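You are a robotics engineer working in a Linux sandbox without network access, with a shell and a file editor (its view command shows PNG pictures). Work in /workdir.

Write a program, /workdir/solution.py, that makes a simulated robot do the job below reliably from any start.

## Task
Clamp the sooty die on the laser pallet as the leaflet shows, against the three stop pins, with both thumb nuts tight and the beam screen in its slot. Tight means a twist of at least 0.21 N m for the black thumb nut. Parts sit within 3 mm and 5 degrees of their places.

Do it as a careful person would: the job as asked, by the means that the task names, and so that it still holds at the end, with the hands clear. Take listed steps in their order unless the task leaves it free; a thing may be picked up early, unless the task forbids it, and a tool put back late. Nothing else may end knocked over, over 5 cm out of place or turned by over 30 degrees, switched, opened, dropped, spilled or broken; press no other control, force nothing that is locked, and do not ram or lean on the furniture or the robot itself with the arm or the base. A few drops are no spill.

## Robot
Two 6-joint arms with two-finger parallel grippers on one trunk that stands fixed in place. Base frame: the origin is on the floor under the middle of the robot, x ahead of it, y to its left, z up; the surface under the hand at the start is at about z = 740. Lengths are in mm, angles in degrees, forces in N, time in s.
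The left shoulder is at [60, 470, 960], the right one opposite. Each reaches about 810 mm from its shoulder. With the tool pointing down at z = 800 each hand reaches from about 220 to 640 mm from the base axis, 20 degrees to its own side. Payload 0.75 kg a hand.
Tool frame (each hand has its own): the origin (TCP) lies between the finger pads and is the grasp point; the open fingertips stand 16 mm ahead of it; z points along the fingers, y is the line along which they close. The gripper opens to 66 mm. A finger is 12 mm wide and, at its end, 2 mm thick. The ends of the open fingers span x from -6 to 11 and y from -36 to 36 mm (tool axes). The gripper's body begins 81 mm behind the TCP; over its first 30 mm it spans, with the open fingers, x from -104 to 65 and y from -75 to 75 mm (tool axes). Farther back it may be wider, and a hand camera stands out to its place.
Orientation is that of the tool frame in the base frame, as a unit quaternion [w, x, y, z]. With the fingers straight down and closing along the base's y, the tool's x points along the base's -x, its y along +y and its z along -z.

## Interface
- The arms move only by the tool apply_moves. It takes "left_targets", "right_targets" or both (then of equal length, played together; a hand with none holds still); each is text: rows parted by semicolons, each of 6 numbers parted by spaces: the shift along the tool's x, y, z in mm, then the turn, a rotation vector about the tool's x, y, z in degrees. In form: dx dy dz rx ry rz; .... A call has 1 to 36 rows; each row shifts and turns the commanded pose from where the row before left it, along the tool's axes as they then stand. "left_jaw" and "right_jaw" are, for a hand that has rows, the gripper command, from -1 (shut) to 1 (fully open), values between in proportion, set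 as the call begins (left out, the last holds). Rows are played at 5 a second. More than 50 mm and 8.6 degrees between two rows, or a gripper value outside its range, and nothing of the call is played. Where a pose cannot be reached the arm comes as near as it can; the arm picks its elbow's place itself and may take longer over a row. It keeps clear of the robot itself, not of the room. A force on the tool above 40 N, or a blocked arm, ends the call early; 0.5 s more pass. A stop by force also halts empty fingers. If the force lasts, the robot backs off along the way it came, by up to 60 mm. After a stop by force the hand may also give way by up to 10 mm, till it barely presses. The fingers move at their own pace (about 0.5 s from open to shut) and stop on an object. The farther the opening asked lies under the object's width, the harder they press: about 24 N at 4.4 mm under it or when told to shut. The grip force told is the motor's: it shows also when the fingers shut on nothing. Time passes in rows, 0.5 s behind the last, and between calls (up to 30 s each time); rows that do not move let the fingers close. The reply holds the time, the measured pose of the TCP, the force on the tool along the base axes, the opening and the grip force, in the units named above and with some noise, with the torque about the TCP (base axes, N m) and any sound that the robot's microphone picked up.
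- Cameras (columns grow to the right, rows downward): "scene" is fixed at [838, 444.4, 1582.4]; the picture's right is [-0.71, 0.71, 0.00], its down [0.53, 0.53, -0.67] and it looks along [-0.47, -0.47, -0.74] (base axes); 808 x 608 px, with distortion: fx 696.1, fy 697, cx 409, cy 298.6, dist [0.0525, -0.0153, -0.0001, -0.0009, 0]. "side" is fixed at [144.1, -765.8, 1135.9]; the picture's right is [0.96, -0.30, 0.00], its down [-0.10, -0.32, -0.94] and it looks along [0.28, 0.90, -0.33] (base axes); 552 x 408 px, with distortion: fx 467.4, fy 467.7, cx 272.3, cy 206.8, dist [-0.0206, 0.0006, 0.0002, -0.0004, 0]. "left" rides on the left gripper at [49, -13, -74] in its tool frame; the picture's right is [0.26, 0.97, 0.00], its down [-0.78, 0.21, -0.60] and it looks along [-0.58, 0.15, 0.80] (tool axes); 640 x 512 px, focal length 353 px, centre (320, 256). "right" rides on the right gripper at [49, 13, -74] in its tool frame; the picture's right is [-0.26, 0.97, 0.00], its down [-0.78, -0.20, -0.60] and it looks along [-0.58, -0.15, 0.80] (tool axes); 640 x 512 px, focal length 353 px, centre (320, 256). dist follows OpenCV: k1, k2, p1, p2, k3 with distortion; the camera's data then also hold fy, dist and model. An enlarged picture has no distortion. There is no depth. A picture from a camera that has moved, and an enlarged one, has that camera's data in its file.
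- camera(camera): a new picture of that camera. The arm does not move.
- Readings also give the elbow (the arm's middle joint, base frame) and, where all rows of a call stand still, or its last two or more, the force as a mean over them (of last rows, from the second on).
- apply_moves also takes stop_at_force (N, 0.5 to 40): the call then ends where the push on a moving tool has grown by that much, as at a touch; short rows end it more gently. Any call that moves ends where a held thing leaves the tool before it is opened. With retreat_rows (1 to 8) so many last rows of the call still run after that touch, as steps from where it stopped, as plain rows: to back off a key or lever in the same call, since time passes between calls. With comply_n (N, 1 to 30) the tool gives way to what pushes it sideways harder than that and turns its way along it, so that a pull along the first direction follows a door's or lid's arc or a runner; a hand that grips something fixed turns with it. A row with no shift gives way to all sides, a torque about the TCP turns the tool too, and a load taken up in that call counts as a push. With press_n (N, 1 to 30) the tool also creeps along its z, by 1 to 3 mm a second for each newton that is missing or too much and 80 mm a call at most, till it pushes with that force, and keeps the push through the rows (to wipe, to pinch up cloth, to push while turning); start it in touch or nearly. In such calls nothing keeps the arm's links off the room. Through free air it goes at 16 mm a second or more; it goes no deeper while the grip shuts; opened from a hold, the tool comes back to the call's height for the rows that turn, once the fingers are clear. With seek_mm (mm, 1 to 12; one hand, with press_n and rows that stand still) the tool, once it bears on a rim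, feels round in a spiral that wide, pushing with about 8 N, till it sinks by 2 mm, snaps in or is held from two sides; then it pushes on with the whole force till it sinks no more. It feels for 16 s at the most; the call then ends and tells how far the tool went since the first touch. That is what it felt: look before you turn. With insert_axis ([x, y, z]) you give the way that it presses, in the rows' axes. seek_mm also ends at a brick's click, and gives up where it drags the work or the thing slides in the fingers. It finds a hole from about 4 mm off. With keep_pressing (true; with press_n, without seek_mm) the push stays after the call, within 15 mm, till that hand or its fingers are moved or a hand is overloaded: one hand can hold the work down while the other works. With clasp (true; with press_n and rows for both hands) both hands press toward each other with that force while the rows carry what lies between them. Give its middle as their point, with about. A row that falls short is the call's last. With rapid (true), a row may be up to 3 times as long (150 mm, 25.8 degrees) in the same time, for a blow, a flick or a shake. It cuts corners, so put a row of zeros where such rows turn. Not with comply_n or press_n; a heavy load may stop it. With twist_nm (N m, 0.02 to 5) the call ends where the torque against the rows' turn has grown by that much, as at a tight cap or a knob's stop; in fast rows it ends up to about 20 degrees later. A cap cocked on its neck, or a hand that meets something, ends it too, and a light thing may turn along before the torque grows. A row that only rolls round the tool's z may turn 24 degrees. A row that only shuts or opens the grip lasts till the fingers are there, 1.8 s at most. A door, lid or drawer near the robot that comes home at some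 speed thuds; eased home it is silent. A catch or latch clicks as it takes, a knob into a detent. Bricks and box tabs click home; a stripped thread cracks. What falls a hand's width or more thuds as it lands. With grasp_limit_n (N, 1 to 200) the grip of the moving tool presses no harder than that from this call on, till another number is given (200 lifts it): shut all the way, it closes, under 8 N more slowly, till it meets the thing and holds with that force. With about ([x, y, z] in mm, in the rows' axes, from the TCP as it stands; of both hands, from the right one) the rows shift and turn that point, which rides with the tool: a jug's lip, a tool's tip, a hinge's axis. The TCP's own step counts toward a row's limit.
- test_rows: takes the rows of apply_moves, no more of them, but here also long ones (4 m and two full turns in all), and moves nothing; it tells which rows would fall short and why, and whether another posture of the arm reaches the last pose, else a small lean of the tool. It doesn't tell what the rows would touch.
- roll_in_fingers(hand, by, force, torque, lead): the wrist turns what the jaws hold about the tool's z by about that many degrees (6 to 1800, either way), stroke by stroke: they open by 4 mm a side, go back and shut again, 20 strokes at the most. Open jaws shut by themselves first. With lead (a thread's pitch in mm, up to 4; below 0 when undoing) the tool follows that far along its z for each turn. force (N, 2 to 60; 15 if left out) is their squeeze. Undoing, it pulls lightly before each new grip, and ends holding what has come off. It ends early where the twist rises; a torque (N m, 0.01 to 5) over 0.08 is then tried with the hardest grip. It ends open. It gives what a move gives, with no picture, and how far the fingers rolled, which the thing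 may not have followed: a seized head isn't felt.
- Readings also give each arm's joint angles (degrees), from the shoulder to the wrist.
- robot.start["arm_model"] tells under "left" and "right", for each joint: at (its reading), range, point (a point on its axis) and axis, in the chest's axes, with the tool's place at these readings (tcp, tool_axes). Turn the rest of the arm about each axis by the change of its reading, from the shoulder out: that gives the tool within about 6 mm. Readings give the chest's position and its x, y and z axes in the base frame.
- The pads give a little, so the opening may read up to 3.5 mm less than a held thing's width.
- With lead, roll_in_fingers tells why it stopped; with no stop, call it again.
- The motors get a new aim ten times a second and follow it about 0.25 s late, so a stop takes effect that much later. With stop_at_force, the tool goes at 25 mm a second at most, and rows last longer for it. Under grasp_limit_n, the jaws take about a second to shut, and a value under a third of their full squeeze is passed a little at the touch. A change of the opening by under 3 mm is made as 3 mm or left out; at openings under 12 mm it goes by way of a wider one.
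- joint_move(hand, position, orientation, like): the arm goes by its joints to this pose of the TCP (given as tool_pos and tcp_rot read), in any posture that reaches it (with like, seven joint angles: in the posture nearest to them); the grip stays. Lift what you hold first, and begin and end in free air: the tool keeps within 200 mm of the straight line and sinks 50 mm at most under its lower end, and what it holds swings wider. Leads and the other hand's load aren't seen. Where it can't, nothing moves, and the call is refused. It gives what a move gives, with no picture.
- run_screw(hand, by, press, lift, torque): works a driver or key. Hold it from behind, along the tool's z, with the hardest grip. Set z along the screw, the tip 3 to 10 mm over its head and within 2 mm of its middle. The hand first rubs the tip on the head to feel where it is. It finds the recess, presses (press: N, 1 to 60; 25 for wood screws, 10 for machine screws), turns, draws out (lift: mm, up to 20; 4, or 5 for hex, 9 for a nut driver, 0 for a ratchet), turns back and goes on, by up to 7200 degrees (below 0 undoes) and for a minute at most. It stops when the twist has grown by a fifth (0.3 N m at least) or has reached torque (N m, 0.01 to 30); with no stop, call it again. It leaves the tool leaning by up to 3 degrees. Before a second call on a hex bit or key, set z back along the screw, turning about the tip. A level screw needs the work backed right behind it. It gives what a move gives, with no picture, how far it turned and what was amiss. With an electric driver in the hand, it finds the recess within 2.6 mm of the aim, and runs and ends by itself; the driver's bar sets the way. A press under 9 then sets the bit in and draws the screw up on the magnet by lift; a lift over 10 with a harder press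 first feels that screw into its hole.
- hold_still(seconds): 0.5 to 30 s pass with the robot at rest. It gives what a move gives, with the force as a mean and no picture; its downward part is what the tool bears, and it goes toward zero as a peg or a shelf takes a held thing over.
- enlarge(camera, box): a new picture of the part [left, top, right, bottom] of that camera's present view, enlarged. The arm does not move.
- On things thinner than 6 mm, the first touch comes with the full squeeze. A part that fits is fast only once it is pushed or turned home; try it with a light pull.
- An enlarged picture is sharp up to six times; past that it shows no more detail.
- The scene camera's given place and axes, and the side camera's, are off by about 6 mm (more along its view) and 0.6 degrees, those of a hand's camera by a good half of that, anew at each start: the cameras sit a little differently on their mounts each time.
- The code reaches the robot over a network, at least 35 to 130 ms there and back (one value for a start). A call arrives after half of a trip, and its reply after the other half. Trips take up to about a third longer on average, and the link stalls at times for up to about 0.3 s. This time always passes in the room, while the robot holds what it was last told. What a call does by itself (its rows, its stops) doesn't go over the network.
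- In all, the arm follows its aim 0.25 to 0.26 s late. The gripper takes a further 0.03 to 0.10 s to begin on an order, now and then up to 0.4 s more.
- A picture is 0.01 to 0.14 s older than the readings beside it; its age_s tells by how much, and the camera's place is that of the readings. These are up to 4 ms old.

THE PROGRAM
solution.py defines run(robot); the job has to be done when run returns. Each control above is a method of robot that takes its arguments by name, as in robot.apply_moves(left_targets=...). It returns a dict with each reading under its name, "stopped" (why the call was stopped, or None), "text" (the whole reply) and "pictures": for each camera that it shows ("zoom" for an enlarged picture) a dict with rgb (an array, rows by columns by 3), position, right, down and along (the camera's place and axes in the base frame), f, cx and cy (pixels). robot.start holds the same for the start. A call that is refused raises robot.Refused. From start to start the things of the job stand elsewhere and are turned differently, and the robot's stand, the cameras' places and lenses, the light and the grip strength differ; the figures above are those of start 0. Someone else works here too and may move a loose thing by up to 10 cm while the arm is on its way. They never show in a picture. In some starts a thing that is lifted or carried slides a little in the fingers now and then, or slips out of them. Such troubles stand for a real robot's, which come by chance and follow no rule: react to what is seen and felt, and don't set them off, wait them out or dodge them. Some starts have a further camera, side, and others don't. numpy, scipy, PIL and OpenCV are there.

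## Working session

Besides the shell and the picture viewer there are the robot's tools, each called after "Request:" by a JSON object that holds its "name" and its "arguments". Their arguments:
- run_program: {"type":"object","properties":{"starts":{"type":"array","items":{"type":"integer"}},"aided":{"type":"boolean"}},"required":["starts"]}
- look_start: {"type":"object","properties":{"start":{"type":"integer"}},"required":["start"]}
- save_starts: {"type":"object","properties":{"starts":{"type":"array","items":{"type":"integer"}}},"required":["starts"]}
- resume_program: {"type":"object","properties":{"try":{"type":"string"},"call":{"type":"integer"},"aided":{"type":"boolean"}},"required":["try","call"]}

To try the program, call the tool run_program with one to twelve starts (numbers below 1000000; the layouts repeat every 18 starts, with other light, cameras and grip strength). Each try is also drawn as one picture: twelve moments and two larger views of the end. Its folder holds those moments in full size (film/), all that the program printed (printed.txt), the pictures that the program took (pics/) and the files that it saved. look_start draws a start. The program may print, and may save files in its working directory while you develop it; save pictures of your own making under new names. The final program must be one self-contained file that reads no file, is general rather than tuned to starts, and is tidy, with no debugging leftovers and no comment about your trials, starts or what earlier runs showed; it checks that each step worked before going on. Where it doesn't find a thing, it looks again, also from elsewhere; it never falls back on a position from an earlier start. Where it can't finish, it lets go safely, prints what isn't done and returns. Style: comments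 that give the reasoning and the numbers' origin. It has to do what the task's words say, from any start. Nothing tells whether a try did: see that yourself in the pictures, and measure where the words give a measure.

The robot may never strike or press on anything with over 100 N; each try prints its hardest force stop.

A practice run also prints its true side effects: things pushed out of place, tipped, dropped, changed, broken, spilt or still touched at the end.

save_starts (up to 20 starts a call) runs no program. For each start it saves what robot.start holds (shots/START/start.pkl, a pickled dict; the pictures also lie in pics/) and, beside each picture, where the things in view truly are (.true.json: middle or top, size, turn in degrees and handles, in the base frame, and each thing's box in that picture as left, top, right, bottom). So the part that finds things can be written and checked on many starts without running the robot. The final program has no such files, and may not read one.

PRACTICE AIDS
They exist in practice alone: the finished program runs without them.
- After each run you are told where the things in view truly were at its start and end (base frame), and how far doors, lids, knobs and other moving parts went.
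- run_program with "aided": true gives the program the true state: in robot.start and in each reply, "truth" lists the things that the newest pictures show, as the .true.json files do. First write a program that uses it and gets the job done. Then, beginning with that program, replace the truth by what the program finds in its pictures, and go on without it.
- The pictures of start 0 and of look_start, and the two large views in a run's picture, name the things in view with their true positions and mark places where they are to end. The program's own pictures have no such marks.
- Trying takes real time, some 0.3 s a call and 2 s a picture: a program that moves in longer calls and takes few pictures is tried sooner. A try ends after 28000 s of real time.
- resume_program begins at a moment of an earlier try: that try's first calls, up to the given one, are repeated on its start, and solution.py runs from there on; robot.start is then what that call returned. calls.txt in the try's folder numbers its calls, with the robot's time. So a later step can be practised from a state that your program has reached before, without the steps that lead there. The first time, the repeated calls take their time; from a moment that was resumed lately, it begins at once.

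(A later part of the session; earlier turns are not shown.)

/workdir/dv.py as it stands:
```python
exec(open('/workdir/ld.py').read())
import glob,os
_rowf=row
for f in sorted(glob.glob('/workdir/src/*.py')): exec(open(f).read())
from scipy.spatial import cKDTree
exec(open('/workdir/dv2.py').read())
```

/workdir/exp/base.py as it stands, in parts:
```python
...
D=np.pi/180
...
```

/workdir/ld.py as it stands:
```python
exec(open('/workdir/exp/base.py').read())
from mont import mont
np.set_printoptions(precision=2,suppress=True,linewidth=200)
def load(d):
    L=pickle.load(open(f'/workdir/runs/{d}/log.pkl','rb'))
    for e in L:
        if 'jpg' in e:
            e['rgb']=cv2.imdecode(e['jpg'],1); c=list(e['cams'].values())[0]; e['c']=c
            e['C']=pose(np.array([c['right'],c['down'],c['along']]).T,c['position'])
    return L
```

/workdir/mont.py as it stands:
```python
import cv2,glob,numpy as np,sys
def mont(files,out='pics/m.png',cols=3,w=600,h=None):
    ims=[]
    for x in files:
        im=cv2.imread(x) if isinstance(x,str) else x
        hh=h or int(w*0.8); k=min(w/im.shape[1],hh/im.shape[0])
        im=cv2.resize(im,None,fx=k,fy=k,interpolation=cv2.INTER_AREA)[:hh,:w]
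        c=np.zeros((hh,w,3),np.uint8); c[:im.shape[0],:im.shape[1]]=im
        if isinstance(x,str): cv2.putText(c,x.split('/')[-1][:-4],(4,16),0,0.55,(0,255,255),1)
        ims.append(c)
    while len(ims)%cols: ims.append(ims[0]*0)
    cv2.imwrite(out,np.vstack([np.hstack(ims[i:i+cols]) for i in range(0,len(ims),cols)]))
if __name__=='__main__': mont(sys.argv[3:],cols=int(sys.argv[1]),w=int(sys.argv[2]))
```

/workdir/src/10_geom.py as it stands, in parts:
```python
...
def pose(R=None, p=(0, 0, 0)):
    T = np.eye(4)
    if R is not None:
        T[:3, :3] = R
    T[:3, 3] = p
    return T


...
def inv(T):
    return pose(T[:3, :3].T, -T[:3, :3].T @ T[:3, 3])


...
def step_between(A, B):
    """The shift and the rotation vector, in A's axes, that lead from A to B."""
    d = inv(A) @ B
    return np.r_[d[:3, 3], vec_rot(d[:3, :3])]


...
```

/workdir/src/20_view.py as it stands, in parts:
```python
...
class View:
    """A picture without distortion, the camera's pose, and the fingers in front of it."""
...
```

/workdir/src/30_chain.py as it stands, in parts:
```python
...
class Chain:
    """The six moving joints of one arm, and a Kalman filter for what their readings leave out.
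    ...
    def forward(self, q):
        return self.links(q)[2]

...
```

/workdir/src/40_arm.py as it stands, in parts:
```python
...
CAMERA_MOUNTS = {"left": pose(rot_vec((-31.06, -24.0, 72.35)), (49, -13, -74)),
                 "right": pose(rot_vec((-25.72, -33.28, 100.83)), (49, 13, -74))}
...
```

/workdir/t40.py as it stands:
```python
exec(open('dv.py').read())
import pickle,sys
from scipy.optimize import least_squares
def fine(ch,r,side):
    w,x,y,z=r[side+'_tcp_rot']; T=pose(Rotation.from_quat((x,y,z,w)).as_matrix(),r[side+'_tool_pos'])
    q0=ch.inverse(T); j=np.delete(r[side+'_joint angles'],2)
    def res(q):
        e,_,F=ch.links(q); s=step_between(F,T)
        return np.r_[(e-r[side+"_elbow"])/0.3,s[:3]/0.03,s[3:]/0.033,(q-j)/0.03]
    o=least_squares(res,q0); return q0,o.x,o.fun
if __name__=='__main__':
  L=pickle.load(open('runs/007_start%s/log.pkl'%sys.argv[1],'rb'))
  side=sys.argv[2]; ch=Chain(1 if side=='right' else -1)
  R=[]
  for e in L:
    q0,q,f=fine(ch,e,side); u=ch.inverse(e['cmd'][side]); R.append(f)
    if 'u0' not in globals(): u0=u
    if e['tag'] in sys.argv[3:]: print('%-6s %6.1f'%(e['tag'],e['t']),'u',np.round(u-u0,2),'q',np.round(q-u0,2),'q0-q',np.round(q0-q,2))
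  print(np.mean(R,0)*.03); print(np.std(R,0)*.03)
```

```bash
cd /workdir && awk '/MOVE.*pin/{f=1} /MOVE.*bar/{f=0} f' runs/014_start5/notes.txt | grep -E "MOVE|measure|PLACED|calibrate|shut" | cut -c1-130; python mont.py 4 400 runs/014_start5/s0{21,22,23,24,25,29,30,31}_stop_pin.jpg
```

```text
  212   48 MOVE left stop pin 0.00 the stop pin at (32, 24) on the pallet [-11.51 311.01  -1.  ] [ 12.84  23.92 114.64  -1.62  43.
  224   49 calibrate left 0.94 349 [-0.55 -0.63 -0.54 -0.43  0.36 -0.07] [0.81 0.47 0.61 0.13 0.14 0.11]
  226   50 measure stop pin 0.90 282 [-0.72  0.24  0.86  0.12  0.1  -0.  ] [-12.23 311.25  -0.14]
  233   51 measure stop pin 0.93 323 [ 0.4   0.03  0.64  0.11  0.03 -0.  ] [-11.83 311.28  -0.36]
  237   51 shut 14.70 [-3.02  0.45 -0.27]
  248   51 calibrate left 0.93 476 [ 0.2  -0.11  0.07  0.12 -0.12  0.02] [0.53 0.49 0.54 0.13 0.14 0.11]
  250   52 measure stop pin 0.89 246 [-1.3   0.44  2.4   0.74  0.23 -0.  ] [32.99 26.23 39.13]
  269   52 calibrate left 0.90 397 [-0.3  -0.1  -0.28  0.04 -0.04  0.02] [0.18 0.19 0.19 0.08 0.09 0.07]
  271   53 measure stop pin 0.85 234 [-0.81 -0.04  0.32 -0.37  5.52 -0.06] [30.58 27.17 27.69]
  279   53 calibrate left 0.96 568 [ 0.33  0.43  0.29  0.03 -0.01  0.  ] [0.38 0.37 0.36 0.1  0.1  0.09]
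  281   54 measure stop pin 0.83 226 [ 0.04  0.01 -0.06 -0.04 -0.01 -0.  ] [33.8  26.27 35.73]
  305   54 calibrate left 0.94 547 [-0.25 -0.24 -0.15 -0.01  0.01 -0.01] [0.14 0.15 0.15 0.07 0.08 0.06]
  307   55 measure stop pin 0.82 233 [-0.05 -0.02  0.86 -0.29 -0.75  0.  ] [34.23 25.85 34.24]
  333   55 calibrate left 0.95 549 [ 0.03  0.03  0.19  0.   -0.   -0.  ] [0.19 0.19 0.19 0.07 0.07 0.06]
  336   56 measure stop pin 0.87 245 [-0.08  0.    0.17  0.03  0.25 -0.  ] [34.07 24.21 35.08]
  366   56 calibrate left 0.96 643 [ 0.19  0.26 -0.02  0.05  0.01  0.03] [0.19 0.19 0.2  0.07 0.07 0.06]
  367   57 measure stop pin 0.94 248 [ 0.72  0.25  0.05  0.05 -0.29 -0.  ] [32.97 24.37  7.05]
  367   57 PLACED stop pin the stop pin at (32, 24) on the pallet [ 0.67  0.37  0.05  0.1  -0.28  0.  ]
  368   57 MOVE left stop pin 0.08 the stop pin at (32, -24) on the pallet [ 55.95 167.62  -1.  ] [27.82 39.85 83.93 -1.63 58.58 3
  374   58 calibrate left 0.88 673 [-0.31 -0.18  1.01 -0.08  0.22 -0.  ] [0.53 0.52 0.44 0.11 0.11 0.1 ]
  376   58 measure stop pin 0.86 267 [-1.05  0.39 -0.36  0.02  0.12 -0.  ] [ 54.9  168.01  -1.36]
  383   59 measure stop pin 0.92 308 [ 0.32 -0.13 -0.47 -0.06  0.01 -0.  ] [ 55.22 167.88  -1.47]
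  387   59 shut 14.80 [-4.09  2.2  -0.23]
  404   60 calibrate left 0.88 568 [-0.47 -0.44  0.19 -0.16  0.05 -0.05] [0.66 0.74 0.49 0.16 0.17 0.11]
  406   60 measure stop pin 0.86 233 [-1.49  0.14  2.67 -0.96  0.23  0.01] [ 32.11 -23.77  38.56]
  447   61 calibrate left 0.91 725 [-0.33  0.03  0.1  -0.08  0.04 -0.06] [0.22 0.25 0.24 0.11 0.11 0.06]
  449   61 measure stop pin 0.86 219 [ 0.2  -0.32  0.18  0.09  0.37 -0.  ] [ 32.22 -23.64   7.18]
  449   61 PLACED stop pin the stop pin at (32, -24) on the pallet [-0.08  0.36  0.18 -0.21 -0.32  0.  ]
  450   62 MOVE left stop pin 0.00 the stop pin at (0, 50) on the pallet [  6.74 249.08  -1.  ] [ 20.81  28.39 106.05  -1.65  47.9
  462   62 calibrate left 0.90 621 [-0.2  -0.39 -0.29 -0.28  0.37  0.02] [0.6  0.57 0.48 0.12 0.12 0.11]
  464   63 measure stop pin 0.87 272 [ 0.19 -0.03  0.25  0.18  0.21 -0.  ] [  6.93 249.04  -0.75]
  471   64 measure stop pin 0.89 308 [ 0.25 -0.15  0.46  0.06  0.13 -0.  ] [  7.19 248.89  -0.54]
  476   64 shut 14.80 [ 1.49 -0.57 -0.12]
  489   64 calibrate left 0.92 338 [-0.06  0.26  0.27  0.03  0.07  0.16] [0.57 0.54 0.43 0.13 0.13 0.11]
  491   65 measure stop pin 0.83 238 [-1.58  0.29  2.19 -1.03  0.01 -0.02] [-0.63 52.34 39.  ]
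  524   65 calibrate left 0.90 330 [ 0.02 -0.43 -0.02  0.08  0.06  0.11] [0.21 0.18 0.2  0.08 0.11 0.09]
  526   66 measure stop pin 0.82 234 [-0.03  0.04  0.08  0.57  0.11  0.  ] [-0.24 50.98 35.77]
  565   66 calibrate left 0.94 434 [-0.3   0.1   0.    0.03  0.01  0.05] [0.2  0.18 0.19 0.07 0.1  0.08]
  566   67 measure stop pin 0.92 235 [ 0.36  0.21  0.34 -0.06  0.29  0.  ] [-0.21 50.66  7.34]
  566   67 PLACED stop pin the stop pin at (0, 50) on the pallet [-0.21  0.36  0.34 -0.29 -0.06  0.  ]
```

View /workdir/pics/m.png

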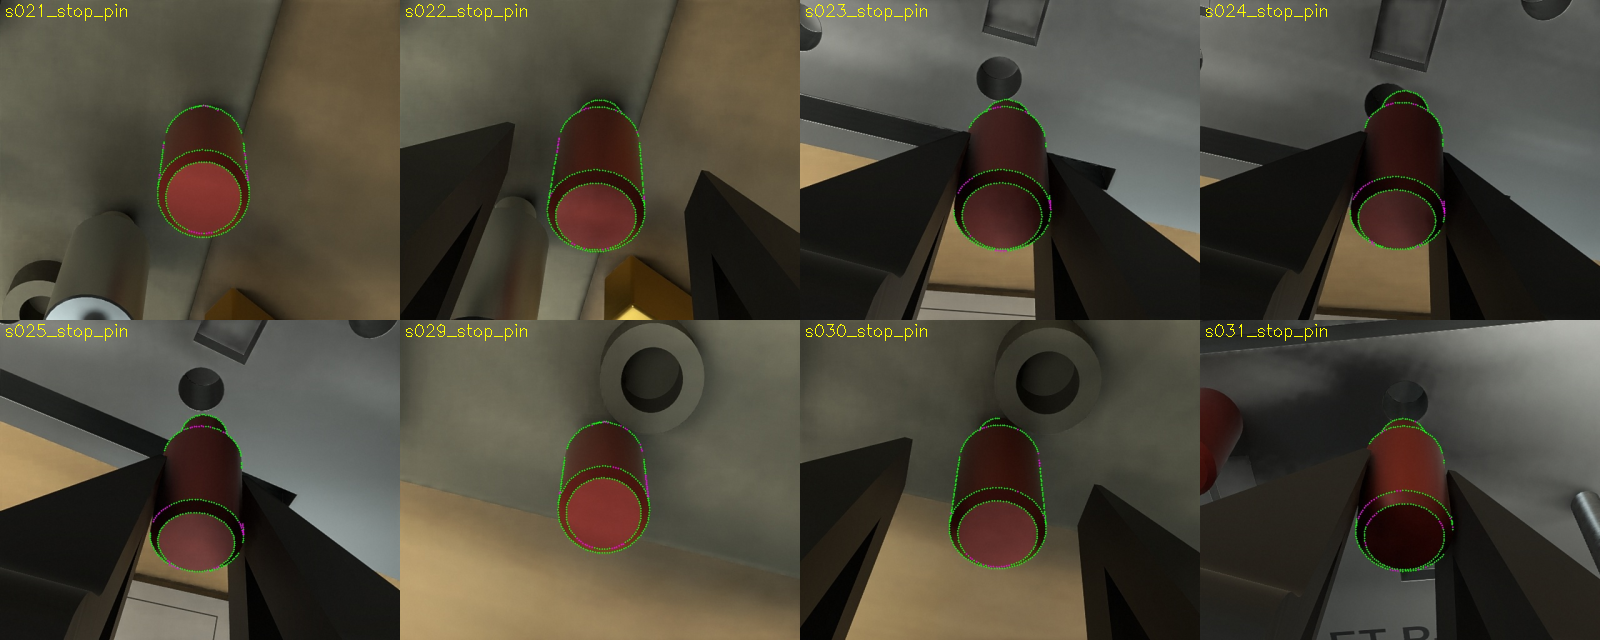

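```bash
cd /workdir && grep -E "MOVE|measure|shut" runs/014_start0/notes.txt | awk '/shut/{s=1; print "   ",last; next} /MOVE/{next} {if(s){print; s=0}; last=$0}' | cut -c1-120; ls runs/014_start5/pics/*zoom.png | sed -n '17,26p'; grep -n -E "measure stop" runs/014_start5/notes.txt | head -3; grep -c -E "fingers|candidate" runs/014_start5/notes.txt
```

```text
      251   58 measure stop pin 0.85 291 [ 0.11 -0.19 -0.08  0.05  0.19 -0.  ] [ 67.14 261.74  -1.08]
  270   59 measure stop pin 0.82 216 [ 0.84 -0.45  1.01  0.61 -0.22  0.  ] [33.78 25.47 37.06]
      333   63 measure stop pin 0.91 266 [ 0.16 -0.01  0.31 -0.11 -0.01  0.  ] [ 38.11 173.09  -0.69]
  359   65 measure stop pin 0.92 227 [-0.   -0.27  0.62 -0.71 -0.56  0.  ] [ 31.71 -22.37  38.45]
      415   68 measure stop pin 0.83 286 [-0.24 -0.15 -0.03  0.08  0.16 -0.  ] [ -0.17 243.95  -1.03]
  432   69 measure stop pin 0.81 212 [-0.9  -0.53  0.64  0.8   0.03  0.  ] [ 0.68 50.18 38.11]
      483   72 measure rest bar 0.84 165 [-0.2   0.05 -1.71 -0.75  0.33  0.03] [ 31.38 306.26 -11.33]
  500   73 measure rest bar 0.94 106 [-0.89 -0.99  1.15 -0.3  -0.77 -1.12] [ 0.41 22.52 31.59]
      548   76 measure rest bar 0.93 236 [-0.69 -0.03  0.17  0.18  1.56  0.27] [-69.64 359.12 -21.45]
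  573   77 measure rest bar 0.91 89 [ 0.83  0.12 -2.87 -2.35 -3.94 -0.9 ] [  1.3  -23.56  28.57]
      620   80 measure rest bar 0.72 122 [-0.31 -0.05  1.71  0.58 -0.1  -0.75] [  0.14 -23.96   4.34]
  637   81 measure rest bar 0.84 110 [-0.1   0.27 -0.03 -1.5  -0.63 -0.81] [ -0.39 -23.9   28.03]
      781   93 measure rest bar 0.82 165 [-2.07  0.55 -2.05 -0.78  2.83  0.5 ] [  2.55 -24.32   7.09]
  800   93 measure rest bar 0.94 129 [-1.35 -0.13  0.8  -0.13  0.68  0.09] [ -1.55 -22.79  28.72]
      871   97 measure die 0.79 429 [ 0.71 -0.01  0.49  0.28  0.21 -0.04] [ -25.19 -184.06  -10.69]
  899   98 measure die 0.68 357 [-1.12 -0.05 -0.05  0.13 -0.06  0.1 ] [ 3.81  0.19 57.84]
     1000  103 measure die 0.92 448 [ 0.01 -0.03 -0.05  0.19 -0.04  0.02] [ 1.75  1.16 25.26]
 1015  104 measure die 0.89 433 [-0.75 -0.5   0.13 -0.04 -0.06 -0.18] [ 1.72  0.66 50.43]
     1104  108 measure heel post 0.77 372 [-0.04  0.25  0.42  0.22  0.17 -0.  ] [  2.95 207.17   6.92]
 1127  109 measure heel post 0.85 363 [-0.41 -0.72  0.15 -0.4   0.23  0.  ] [  0.65 100.88  43.82]
     1199  113 measure heel post 0.94 374 [ 0.06  0.28  0.15  0.06  0.15 -0.  ] [-34.04 329.24  -5.35]
 1221  114 measure heel post 0.88 224 [-0.6   0.28  0.35  0.18  0.16 -0.01] [  3.61 -98.83  44.43]
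     1280  117 measure strap clamp 0.81 289 [-0.73 -0.44  0.92 -0.21  0.21 -0.1 ] [-114.79  -94.88   -5.2 ]
 1306  118 measure strap clamp 0.76 235 [-0.01  0.39  0.17 -0.12  0.68  0.39] [-1.47 72.4  90.44]
     1364  121 measure strap clamp 0.87 317 [-0.76  0.18  0.3  -0.77  0.4  -0.21] [-114.45 -228.69   -5.82]
 1380  122 measure strap clamp 0.84 264 [-0.56 -0.39  0.96 -0.1   0.66 -0.09] [  0.31 -71.35  94.17]
     1493  136 measure thumb nut 0.72 403 [-0.05  0.05 -0.    0.03 -0.03 -0.  ] [-149.65  153.02  -12.5 ]
 1581  148 measure thumb nut 0.78 376 [-0.43 -0.69  0.6  -0.14  0.1   0.  ] [-122.32   39.45    6.32]
runs/014_start5/pics/080_zoom.png
runs/014_start5/pics/085_zoom.png
runs/014_start5/pics/088_zoom.png
runs/014_start5/pics/095_zoom.png
runs/014_start5/pics/105_zoom.png
runs/014_start5/pics/109_zoom.png
runs/014_start5/pics/124_zoom.png
runs/014_start5/pics/138_zoom.png
runs/014_start5/pics/157_zoom.png
runs/014_start5/pics/160_zoom.png
65:  226   50 measure stop pin 0.90 282 [-0.72  0.24  0.86  0.12  0.1  -0.  ] [-12.23 311.25  -0.14]
68:  233   51 measure stop pin 0.93 323 [ 0.4   0.03  0.64  0.11  0.03 -0.  ] [-11.83 311.28  -0.36]
74:  250   52 measure stop pin 0.89 246 [-1.3   0.44  2.4   0.74  0.23 -0.  ] [32.99 26.23 39.13]
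26
```

```bash
cd /workdir && cat > t46.py <<'EOF'
exec(open('dv.py').read())
def norm_view(p):
    c=json.load(open(p+'.json')); im=cv2.imread(p+'.png'); k=1100/c['f']
    M=np.array([[k,0,380-k*c['cx']],[0,k,150-k*c['cy']]]); print(p,c['f'],c['cx'],c['cy'],im.shape)
    return cv2.warpAffine(im,M,(760,760),flags=cv2.INTER_CUBIC)
ims=[norm_view('runs/014_start5/pics/%s_zoom'%n) for n in('088','095')]
ims=[np.clip((im/255.)**0.6*255,0,255).astype(np.uint8) for im in ims]
mix=np.dstack([ims[0][...,2],ims[0][...,2],ims[1][...,2]])
cv2.imwrite('pics/m.png',np.hstack(ims+[mix])[100:700])
EOF
python t46.py
```

```text
runs/014_start5/pics/088_zoom 907.0 339.3 396.1 (512, 640, 3)
runs/014_start5/pics/095_zoom 907.0 336.7 388.4 (512, 640, 3)
```

View /workdir/pics/m.png

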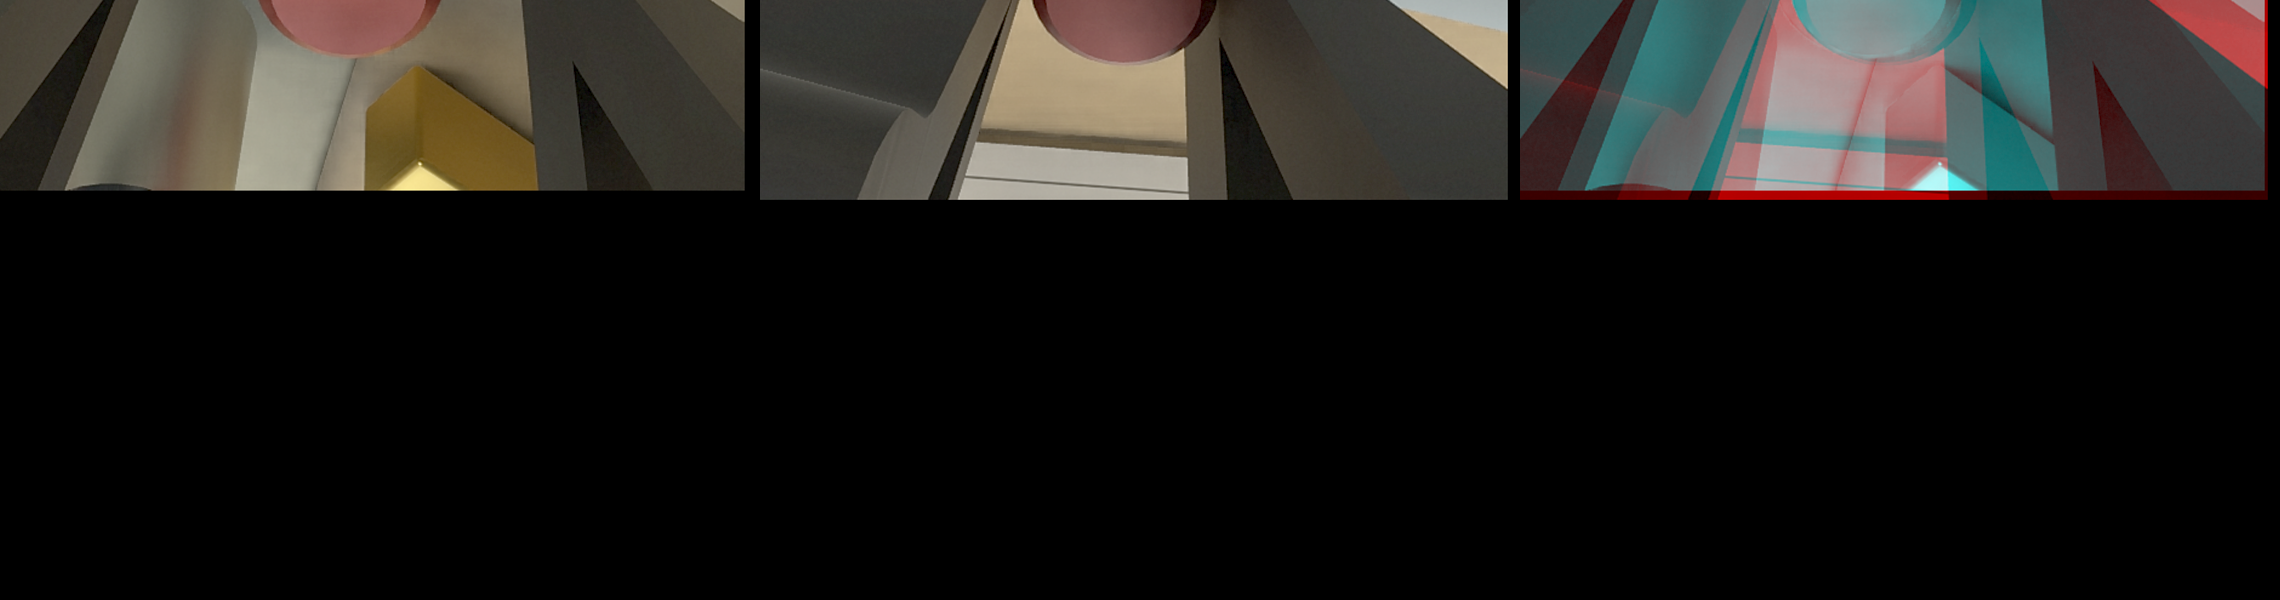

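```bash
cd /workdir && sed -i 's/k=1100/k=1900/; s/380-k/300-k/; s/150-k/620-k/; s/(760,760)/(520,640)/; s/\[100:700\]//' t46.py && python t46.py
```

```text
runs/014_start5/pics/088_zoom 907.0 339.3 396.1 (512, 640, 3)
runs/014_start5/pics/095_zoom 907.0 336.7 388.4 (512, 640, 3)
```

View /workdir/pics/m.png

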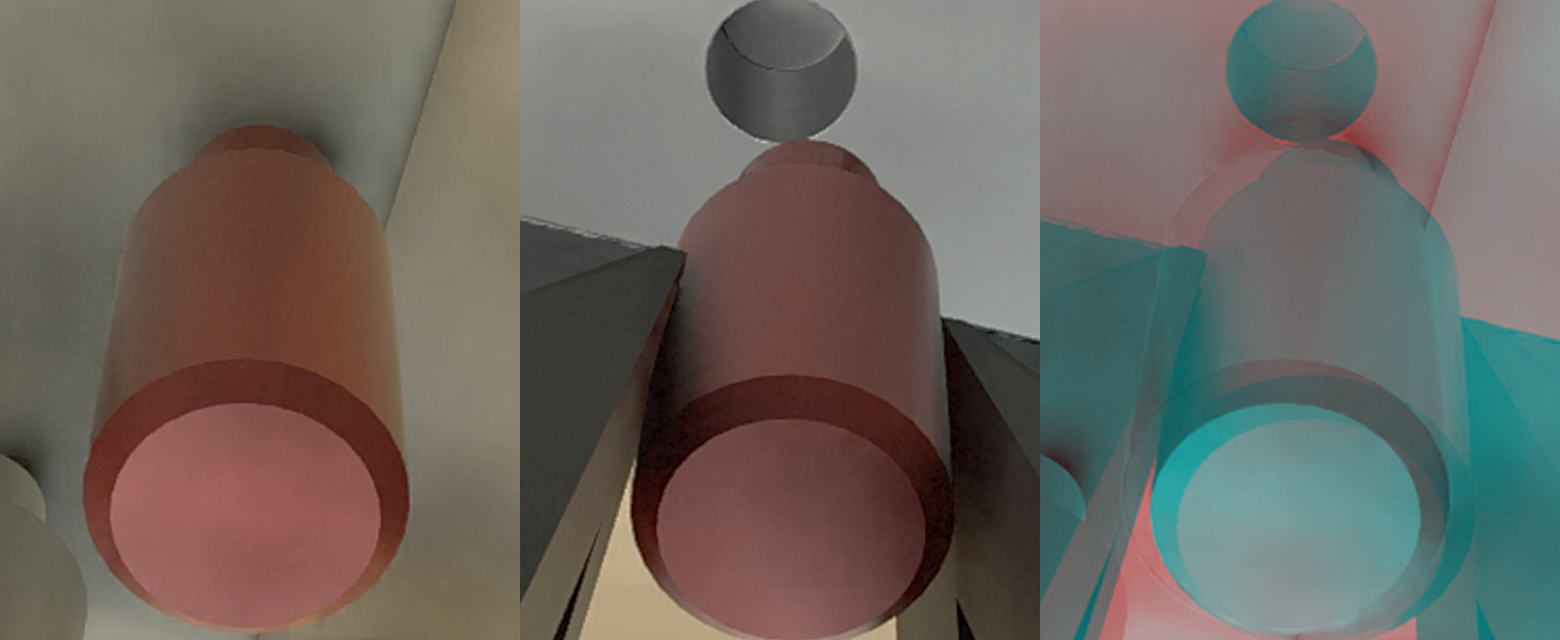

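```bash
cd /workdir && sed -n '63,76p' runs/014_start5/notes.txt | cut -c1-140; grep -A12 -m1 "368   57 MOVE" runs/014_start5/notes.txt | cut -c1-140;  grep -A14 -m1 "450   62 MOVE" runs/014_start5/notes.txt | cut -c1-140; sed -n '78,92p' runs/014_start5/calls.txt
```

```text
  212   48 MOVE left stop pin 0.00 the stop pin at (32, 24) on the pallet [-11.51 311.01  -1.  ] [ 12.84  23.92 114.64  -1.62  43.82  16.09]
  224   49 calibrate left 0.94 349 [-0.55 -0.63 -0.54 -0.43  0.36 -0.07] [0.81 0.47 0.61 0.13 0.14 0.11]
  226   50 measure stop pin 0.90 282 [-0.72  0.24  0.86  0.12  0.1  -0.  ] [-12.23 311.25  -0.14]
  226   50 snap 21 stop pin
  229   50 settle left [ 0.98 -0.5  -1.3 ] 0.19 [-0.13 -0.28  0.13  0.22  0.22 -0.33]
  233   51 measure stop pin 0.93 323 [ 0.4   0.03  0.64  0.11  0.03 -0.  ] [-11.83 311.28  -0.36]
  233   51 snap 22 stop pin
  233   51 settle left [ 1.57  1.5  -1.79] 0.36 [ 0.19 -0.37  0.19  0.21  0.27  0.36]
  235   51 settle left [-0.47  0.58  0.54] 0.16 [ 0.08  0.12 -0.07 -0.   -0.12 -0.07]
  237   51 shut 14.70 [-3.02  0.45 -0.27]
  248   51 calibrate left 0.93 476 [ 0.2  -0.11  0.07  0.12 -0.12  0.02] [0.53 0.49 0.54 0.13 0.14 0.11]
  250   52 measure stop pin 0.89 246 [-1.3   0.44  2.4   0.74  0.23 -0.  ] [32.99 26.23 39.13]
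  250   52 snap 23 stop pin
  253   52 settle left [ 0.76 -0.48  1.29] 0.25 [ 0.01 -0.03  0.33  0.01 -0.23  0.25]
  368   57 MOVE left stop pin 0.08 the stop pin at (32, -24) on the pallet [ 55.95 167.62  -1.  ] [27.82 39.85 83.93 -1.63 58.58 31.11] [  4
  374   58 calibrate left 0.88 673 [-0.31 -0.18  1.01 -0.08  0.22 -0.  ] [0.53 0.52 0.44 0.11 0.11 0.1 ]
  376   58 measure stop pin 0.86 267 [-1.05  0.39 -0.36  0.02  0.12 -0.  ] [ 54.9  168.01  -1.36]
  376   58 snap 29 stop pin
  379   59 settle left [ 0.09 -0.72  0.85] 0.32 [-0.07  0.03  0.13  0.01 -0.14 -0.39]
  383   59 measure stop pin 0.92 308 [ 0.32 -0.13 -0.47 -0.06  0.01 -0.  ] [ 55.22 167.88  -1.47]
  383   59 snap 30 stop pin
  383   59 settle left [ 1.68  0.48 -2.76] 0.47 [ 0.12 -0.56  0.47  0.05  0.02  0.55]
  385   59 settle left [-0.8   0.01  1.07] 0.17 [ 0.01  0.17 -0.08 -0.15 -0.19  0.12]
  387   59 shut 14.80 [-4.09  2.2  -0.23]
  404   60 calibrate left 0.88 568 [-0.47 -0.44  0.19 -0.16  0.05 -0.05] [0.66 0.74 0.49 0.16 0.17 0.11]
  406   60 measure stop pin 0.86 233 [-1.49  0.14  2.67 -0.96  0.23  0.01] [ 32.11 -23.77  38.56]
  406   60 snap 31 stop pin
  450   62 MOVE left stop pin 0.00 the stop pin at (0, 50) on the pallet [  6.74 249.08  -1.  ] [ 20.81  28.39 106.05  -1.65  47.92  24.1 ] 
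  462   62 calibrate left 0.90 621 [-0.2  -0.39 -0.29 -0.28  0.37  0.02] [0.6  0.57 0.48 0.12 0.12 0.11]
  464   63 measure stop pin 0.87 272 [ 0.19 -0.03  0.25  0.18  0.21 -0.  ] [  6.93 249.04  -0.75]
  464   63 snap 33 stop pin
  466   63 settle left [ 0.38 -0.13 -0.03] 0.18 [ 0.04  0.01 -0.02 -0.1   0.14 -0.01]
  471   64 measure stop pin 0.89 308 [ 0.25 -0.15  0.46  0.06  0.13 -0.  ] [  7.19 248.89  -0.54]
  471   64 snap 34 stop pin
  471   64 settle left [ 1.65  1.62 -2.56] 0.28 [ 0.18 -0.49  0.25  0.3   0.2   0.14]
  473   64 settle left [-1.68  1.34 -0.1 ] 0.64 [ 0.07 -0.06  0.06  0.08 -0.63 -0.09]
  474   64 settle left [ 0.89  0.22 -0.06] 0.53 [ 0.03  0.01 -0.04  0.09  0.28  0.44]
  476   64 shut 14.80 [ 1.49 -0.57 -0.12]
  489   64 calibrate left 0.92 338 [-0.06  0.26  0.27  0.03  0.07  0.16] [0.57 0.54 0.43 0.13 0.13 0.11]
  491   65 measure stop pin 0.83 238 [-1.58  0.29  2.19 -1.03  0.01 -0.02] [-0.63 52.34 39.  ]
  491   65 snap 35 stop pin
  494   65 settle left [1.47 1.05 0.88] 0.21 [ 0.13  0.03  0.13  0.16 -0.15 -0.1 ]
78 167.7 s apply_moves
79 168.5 s apply_moves
80 169.3 s apply_moves
81 170.1 s apply_moves
82 171.9 s apply_moves
83 171.9 s camera
84 172.2 s enlarge
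85 176.5 s apply_moves
86 176.6 s camera
87 176.8 s enlarge
88 179.1 s apply_moves
89 180.5 s apply_moves
90 181.9 s apply_moves
91 183.3 s apply_moves
92 184.7 s apply_moves
```

```bash
cd /workdir && cat runs/014_start5/pics/088_zoom.json; echo; cat > t47.py <<'EOF'
exec(open('dv.py').read())
for s in range(18):
    st=pickle.load(open(f'shots/{s}/start.pkl','rb')); o=''
    for side in('left','right'):
        w,x,y,z=st[side+'_tcp_rot']; T=pose(Rotation.from_quat((x,y,z,w)).as_matrix(),st[side+'_tool_pos'])
        c=st['pictures'][side]; M=inv(T)@View(c).stated
        o+=' %s %s f%.1f %.1f %.1f'%(M[:3,3].round(1),step_between(CAMERA_MOUNTS[side],M)[3:].round(1),c['f'],c['cx'],c['cy'])
    print(s,o)
print(st.keys()); print({k:v for k,v in c.items() if k!='rgb'})
EOF
python t47.py
```

```text
{"position": [372.9, 377.6, 859.6], "right": [-0.2852, 0.9578, 0.0356], "down": [0.7888, 0.2134, 0.5764], "along": [0.5445, 0.1925, -0.8164], "f": 907.0, "cx": 339.3, "cy": 396.1, "age_s": 0.097}
0  [ 48.5 -12.4 -73.3] [0.  0.1 0.1] f352.9 320.0 256.0 [ 49.1  13.3 -74.1] [-0.1 -0.  -0. ] f352.9 320.0 256.0
1  [ 48.2 -12.7 -73.4] [-0.   0.1  0.2] f352.9 320.0 256.0 [ 48.1  13.3 -74.2] [-0.1 -0.1 -0. ] f352.9 320.0 256.0
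2  [ 48.8 -12.9 -73.7] [-0.1  0.   0.1] f352.9 320.0 256.0 [ 49.3  12.8 -73.9] [-0.1 -0.1  0. ] f352.9 320.0 256.0
3  [ 47.9 -13.3 -73.6] [-0.1  0.   0.2] f352.9 320.0 256.0 [ 48.2  12.4 -74.2] [-0.  -0.1  0.1] f352.9 320.0 256.0
4  [ 48.7 -13.3 -73.5] [-0.   0.1  0.1] f352.9 320.0 256.0 [ 48.3  12.2 -74.1] [ 0. -0. -0.] f352.9 320.0 256.0
5  [ 47.7 -13.  -71.8] [-0.1 -0.   0.1] f352.9 320.0 256.0 [ 48.7  13.  -74. ] [-0.1 -0.2  0.1] f352.9 320.0 256.0
6  [ 48.4 -13.2 -73.5] [-0.   0.1  0.1] f352.9 320.0 256.0 [ 48.4  12.6 -73.9] [-0.1  0.1 -0.1] f352.9 320.0 256.0
7  [ 48.7 -13.6 -73.5] [0.  0.1 0.1] f352.9 320.0 256.0 [ 46.8  11.9 -71.1] [-0.1 -0.1 -0.1] f352.9 320.0 256.0
8  [ 48.4 -13.3 -73.7] [0.1 0.1 0.2] f352.9 320.0 256.0 [ 48.1  12.4 -74.1] [ 0.1 -0.1 -0.1] f352.9 320.0 256.0
9  [ 48.3 -13.  -73.3] [-0.1 -0.   0.1] f352.9 320.0 256.0 [ 48.   12.8 -73.9] [ 0.  -0.1 -0.1] f352.9 320.0 256.0
10  [ 48.9 -12.2 -73.2] [ 0.  -0.1  0.1] f352.9 320.0 256.0 [ 49.1  13.4 -74.1] [-0.  -0.3 -0.1] f352.9 320.0 256.0
11  [ 48.3 -12.5 -73.2] [-0.1  0.   0.1] f352.9 320.0 256.0 [ 48.6  13.4 -74.3] [-0.  -0.1 -0.2] f352.9 320.0 256.0
12  [ 48.3 -12.8 -73.5] [-0.   0.   0.2] f352.9 320.0 256.0 [ 48.6  13.2 -73.9] [ 0.1 -0.1  0. ] f352.9 320.0 256.0
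13  [ 48.8 -13.  -73.7] [-0.1  0.   0.1] f352.9 320.0 256.0 [ 49.1  12.8 -74.2] [-0.1 -0.1 -0.1] f352.9 320.0 256.0
14  [ 48.3 -12.7 -73.5] [0.1 0.1 0.1] f352.9 320.0 256.0 [ 48.6  13.6 -74.5] [ 0.1 -0.1 -0.1] f352.9 320.0 256.0
15  [ 48.6 -12.9 -73.3] [-0.1  0.1  0.1] f352.9 320.0 256.0 [ 48.7  12.3 -74.1] [ 0.  -0.1 -0.1] f352.9 320.0 256.0
16  [ 49.5 -13.1 -72.6] [-0.1  0.  -0. ] f352.9 320.0 256.0 [ 48.1  13.2 -73.9] [-0.  -0.1 -0. ] f352.9 320.0 256.0
17  [ 48.1 -13.4 -72.7] [0.1 0.1 0.1] f352.9 320.0 256.0 [ 48.8  12.6 -74. ] [-0.1 -0.1 -0. ] f352.9 320.0 256.0
dict_keys(['stopped', 'text', 't', 'left_tool_pos', 'left_tcp_rot', 'left_wrist_force', 'left_torque', 'left_gripper_width', 'left_gripper_force', 'left_joint angles', 'left_elbow', 'right_tool_pos', 'right_tcp_rot', 'right_wrist_force', 'right_torque', 'right_gripper_width', 'right_gripper_force', 'right_joint angles', 'right_elbow', 'chest position', 'chest axes', 'pictures', 'arm_model'])
{'position': array([ 299.6, -279.2, 1113.5]), 'right': array([ 0.25,  0.97, -0.01]), 'down': array([ 0.78, -0.2 ,  0.59]), 'along': array([ 0.57, -0.16, -0.81]), 'f': 352.9, 'cx': 320.0, 'cy': 256.0, 'age_s': 0.036}
```

```bash
cd /workdir && python - <<'EOF'
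import pickle,glob
for f in sorted(glob.glob('runs/00[2-9]*/log.pkl'))[:8]:
    L=pickle.load(open(f,'rb'))
    for e in L:
        if 'jpg' in e or 'cams' in e and e['cams']:
            print(f,[k for k in e.keys()]); break
EOF
grep -n "def pic\|def shot\|camera(" exp/common.py exp/base.py | head; python - <<'EOF'
import pickle,numpy as np
L=pickle.load(open('/workdir/runs/015_start5/log.pkl','rb'))
for e in L[100:104]: print(e['left_joint angles'],e['left_tool_pos'],e['left_tcp_rot'])
EOF
cat > t48.py <<'EOF'
exec(open('t40.py').read().split("if __name__")[0])
for s in (0,5):
  L=pickle.load(open('runs/015_start%d/log.pkl'%s,'rb'))
  for side in('left','right'):
    ch=Chain(1 if side=='right' else -1); D=[];E=[]
    for e in L[81:]:
        q0,q,f=fine(ch,e,side); j=np.delete(e[side+'_joint angles'],2); D.append(q0-j); E.append(ch.forward(j)[:3,3]-e[side+'_tool_pos'])
    print(s,side,np.mean(D,0),np.std(D,0),np.mean(E,0),np.std(E,0))
EOF
python t48.py
```

```text
runs/004_start0/log.pkl ['stopped', 'text', 'taken', 'truth', 'cam', 'read', 'kind', 'cmd', 'wall', 'cams', 'n']
runs/004_start13/log.pkl ['stopped', 'text', 'taken', 'truth', 'cam', 'read', 'kind', 'cmd', 'wall', 'cams', 'n']
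runs/004_start5/log.pkl ['stopped', 'text', 'taken', 'truth', 'cam', 'read', 'kind', 'cmd', 'wall', 'cams', 'n']
runs/005_start11/log.pkl ['stopped', 'text', 'taken', 'truth', 'cam', 'read', 'tag', 'kind', 'cmd', 'wall', 'cams', 'n', 'jpg']
runs/005_start12/log.pkl ['stopped', 'text', 'taken', 'truth', 'cam', 'read', 'tag', 'kind', 'cmd', 'wall', 'cams', 'n', 'jpg']
runs/005_start7/log.pkl ['stopped', 'text', 'taken', 'truth', 'cam', 'read', 'tag', 'kind', 'cmd', 'wall', 'cams', 'n', 'jpg']
exp/common.py:35:def pick(a,kind,T,G,w):
exp/common.py:66:    r=robot.camera(camera='scene'); robot.start['truth']=r['truth']; note([t['name'] for t in r['truth']])
exp/base.py:56:    def pic(s,cam,box=None,**k):
exp/base.py:57:        r=s.r.camera(camera=cam) if box is None else s.r.enlarge(camera=cam,box=box)
[45.9, 42.4, 0.0, 68.5, 2.6, 68.7, 29.7] [421.3, 84.5, 835.4] [-0.01, 0.133, 0.991, -0.019]
[45.9, 42.3, 0.0, 68.6, 3.0, 68.0, 30.1] [421.7, 82.3, 835.1] [-0.008, 0.128, 0.991, -0.025]
[46.2, 41.5, 0.0, 68.0, 2.8, 68.0, 30.3] [423.8, 78.1, 845.7] [0.003, 0.129, 0.991, -0.031]
[46.2, 41.5, 0.0, 67.8, 2.8, 68.7, 30.2] [422.9, 78.9, 846.7] [0.0, 0.131, 0.991, -0.029]
0 left [ 0.01 -0.01  0.03 -0.03 -0.06  0.06] [0.03 0.05 0.08 0.05 0.08 0.07] [-0.07  0.01  0.07] [0.26 0.24 0.31]
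0 right [-0.01 -0.01  0.03  0.01 -0.07  0.04] [0.04 0.05 0.07 0.07 0.08 0.07] [-0.09 -0.04 -0.01] [0.21 0.3  0.38]
5 left [ 0.   -0.01  0.03 -0.03 -0.05  0.06] [0.04 0.05 0.08 0.05 0.08 0.06] [-0.1  -0.02  0.05] [0.28 0.27 0.35]
5 right [-0.01 -0.01  0.02  0.02 -0.05  0.03] [0.03 0.05 0.08 0.07 0.09 0.08] [-0.07 -0.04 -0.  ] [0.21 0.29 0.36]
```

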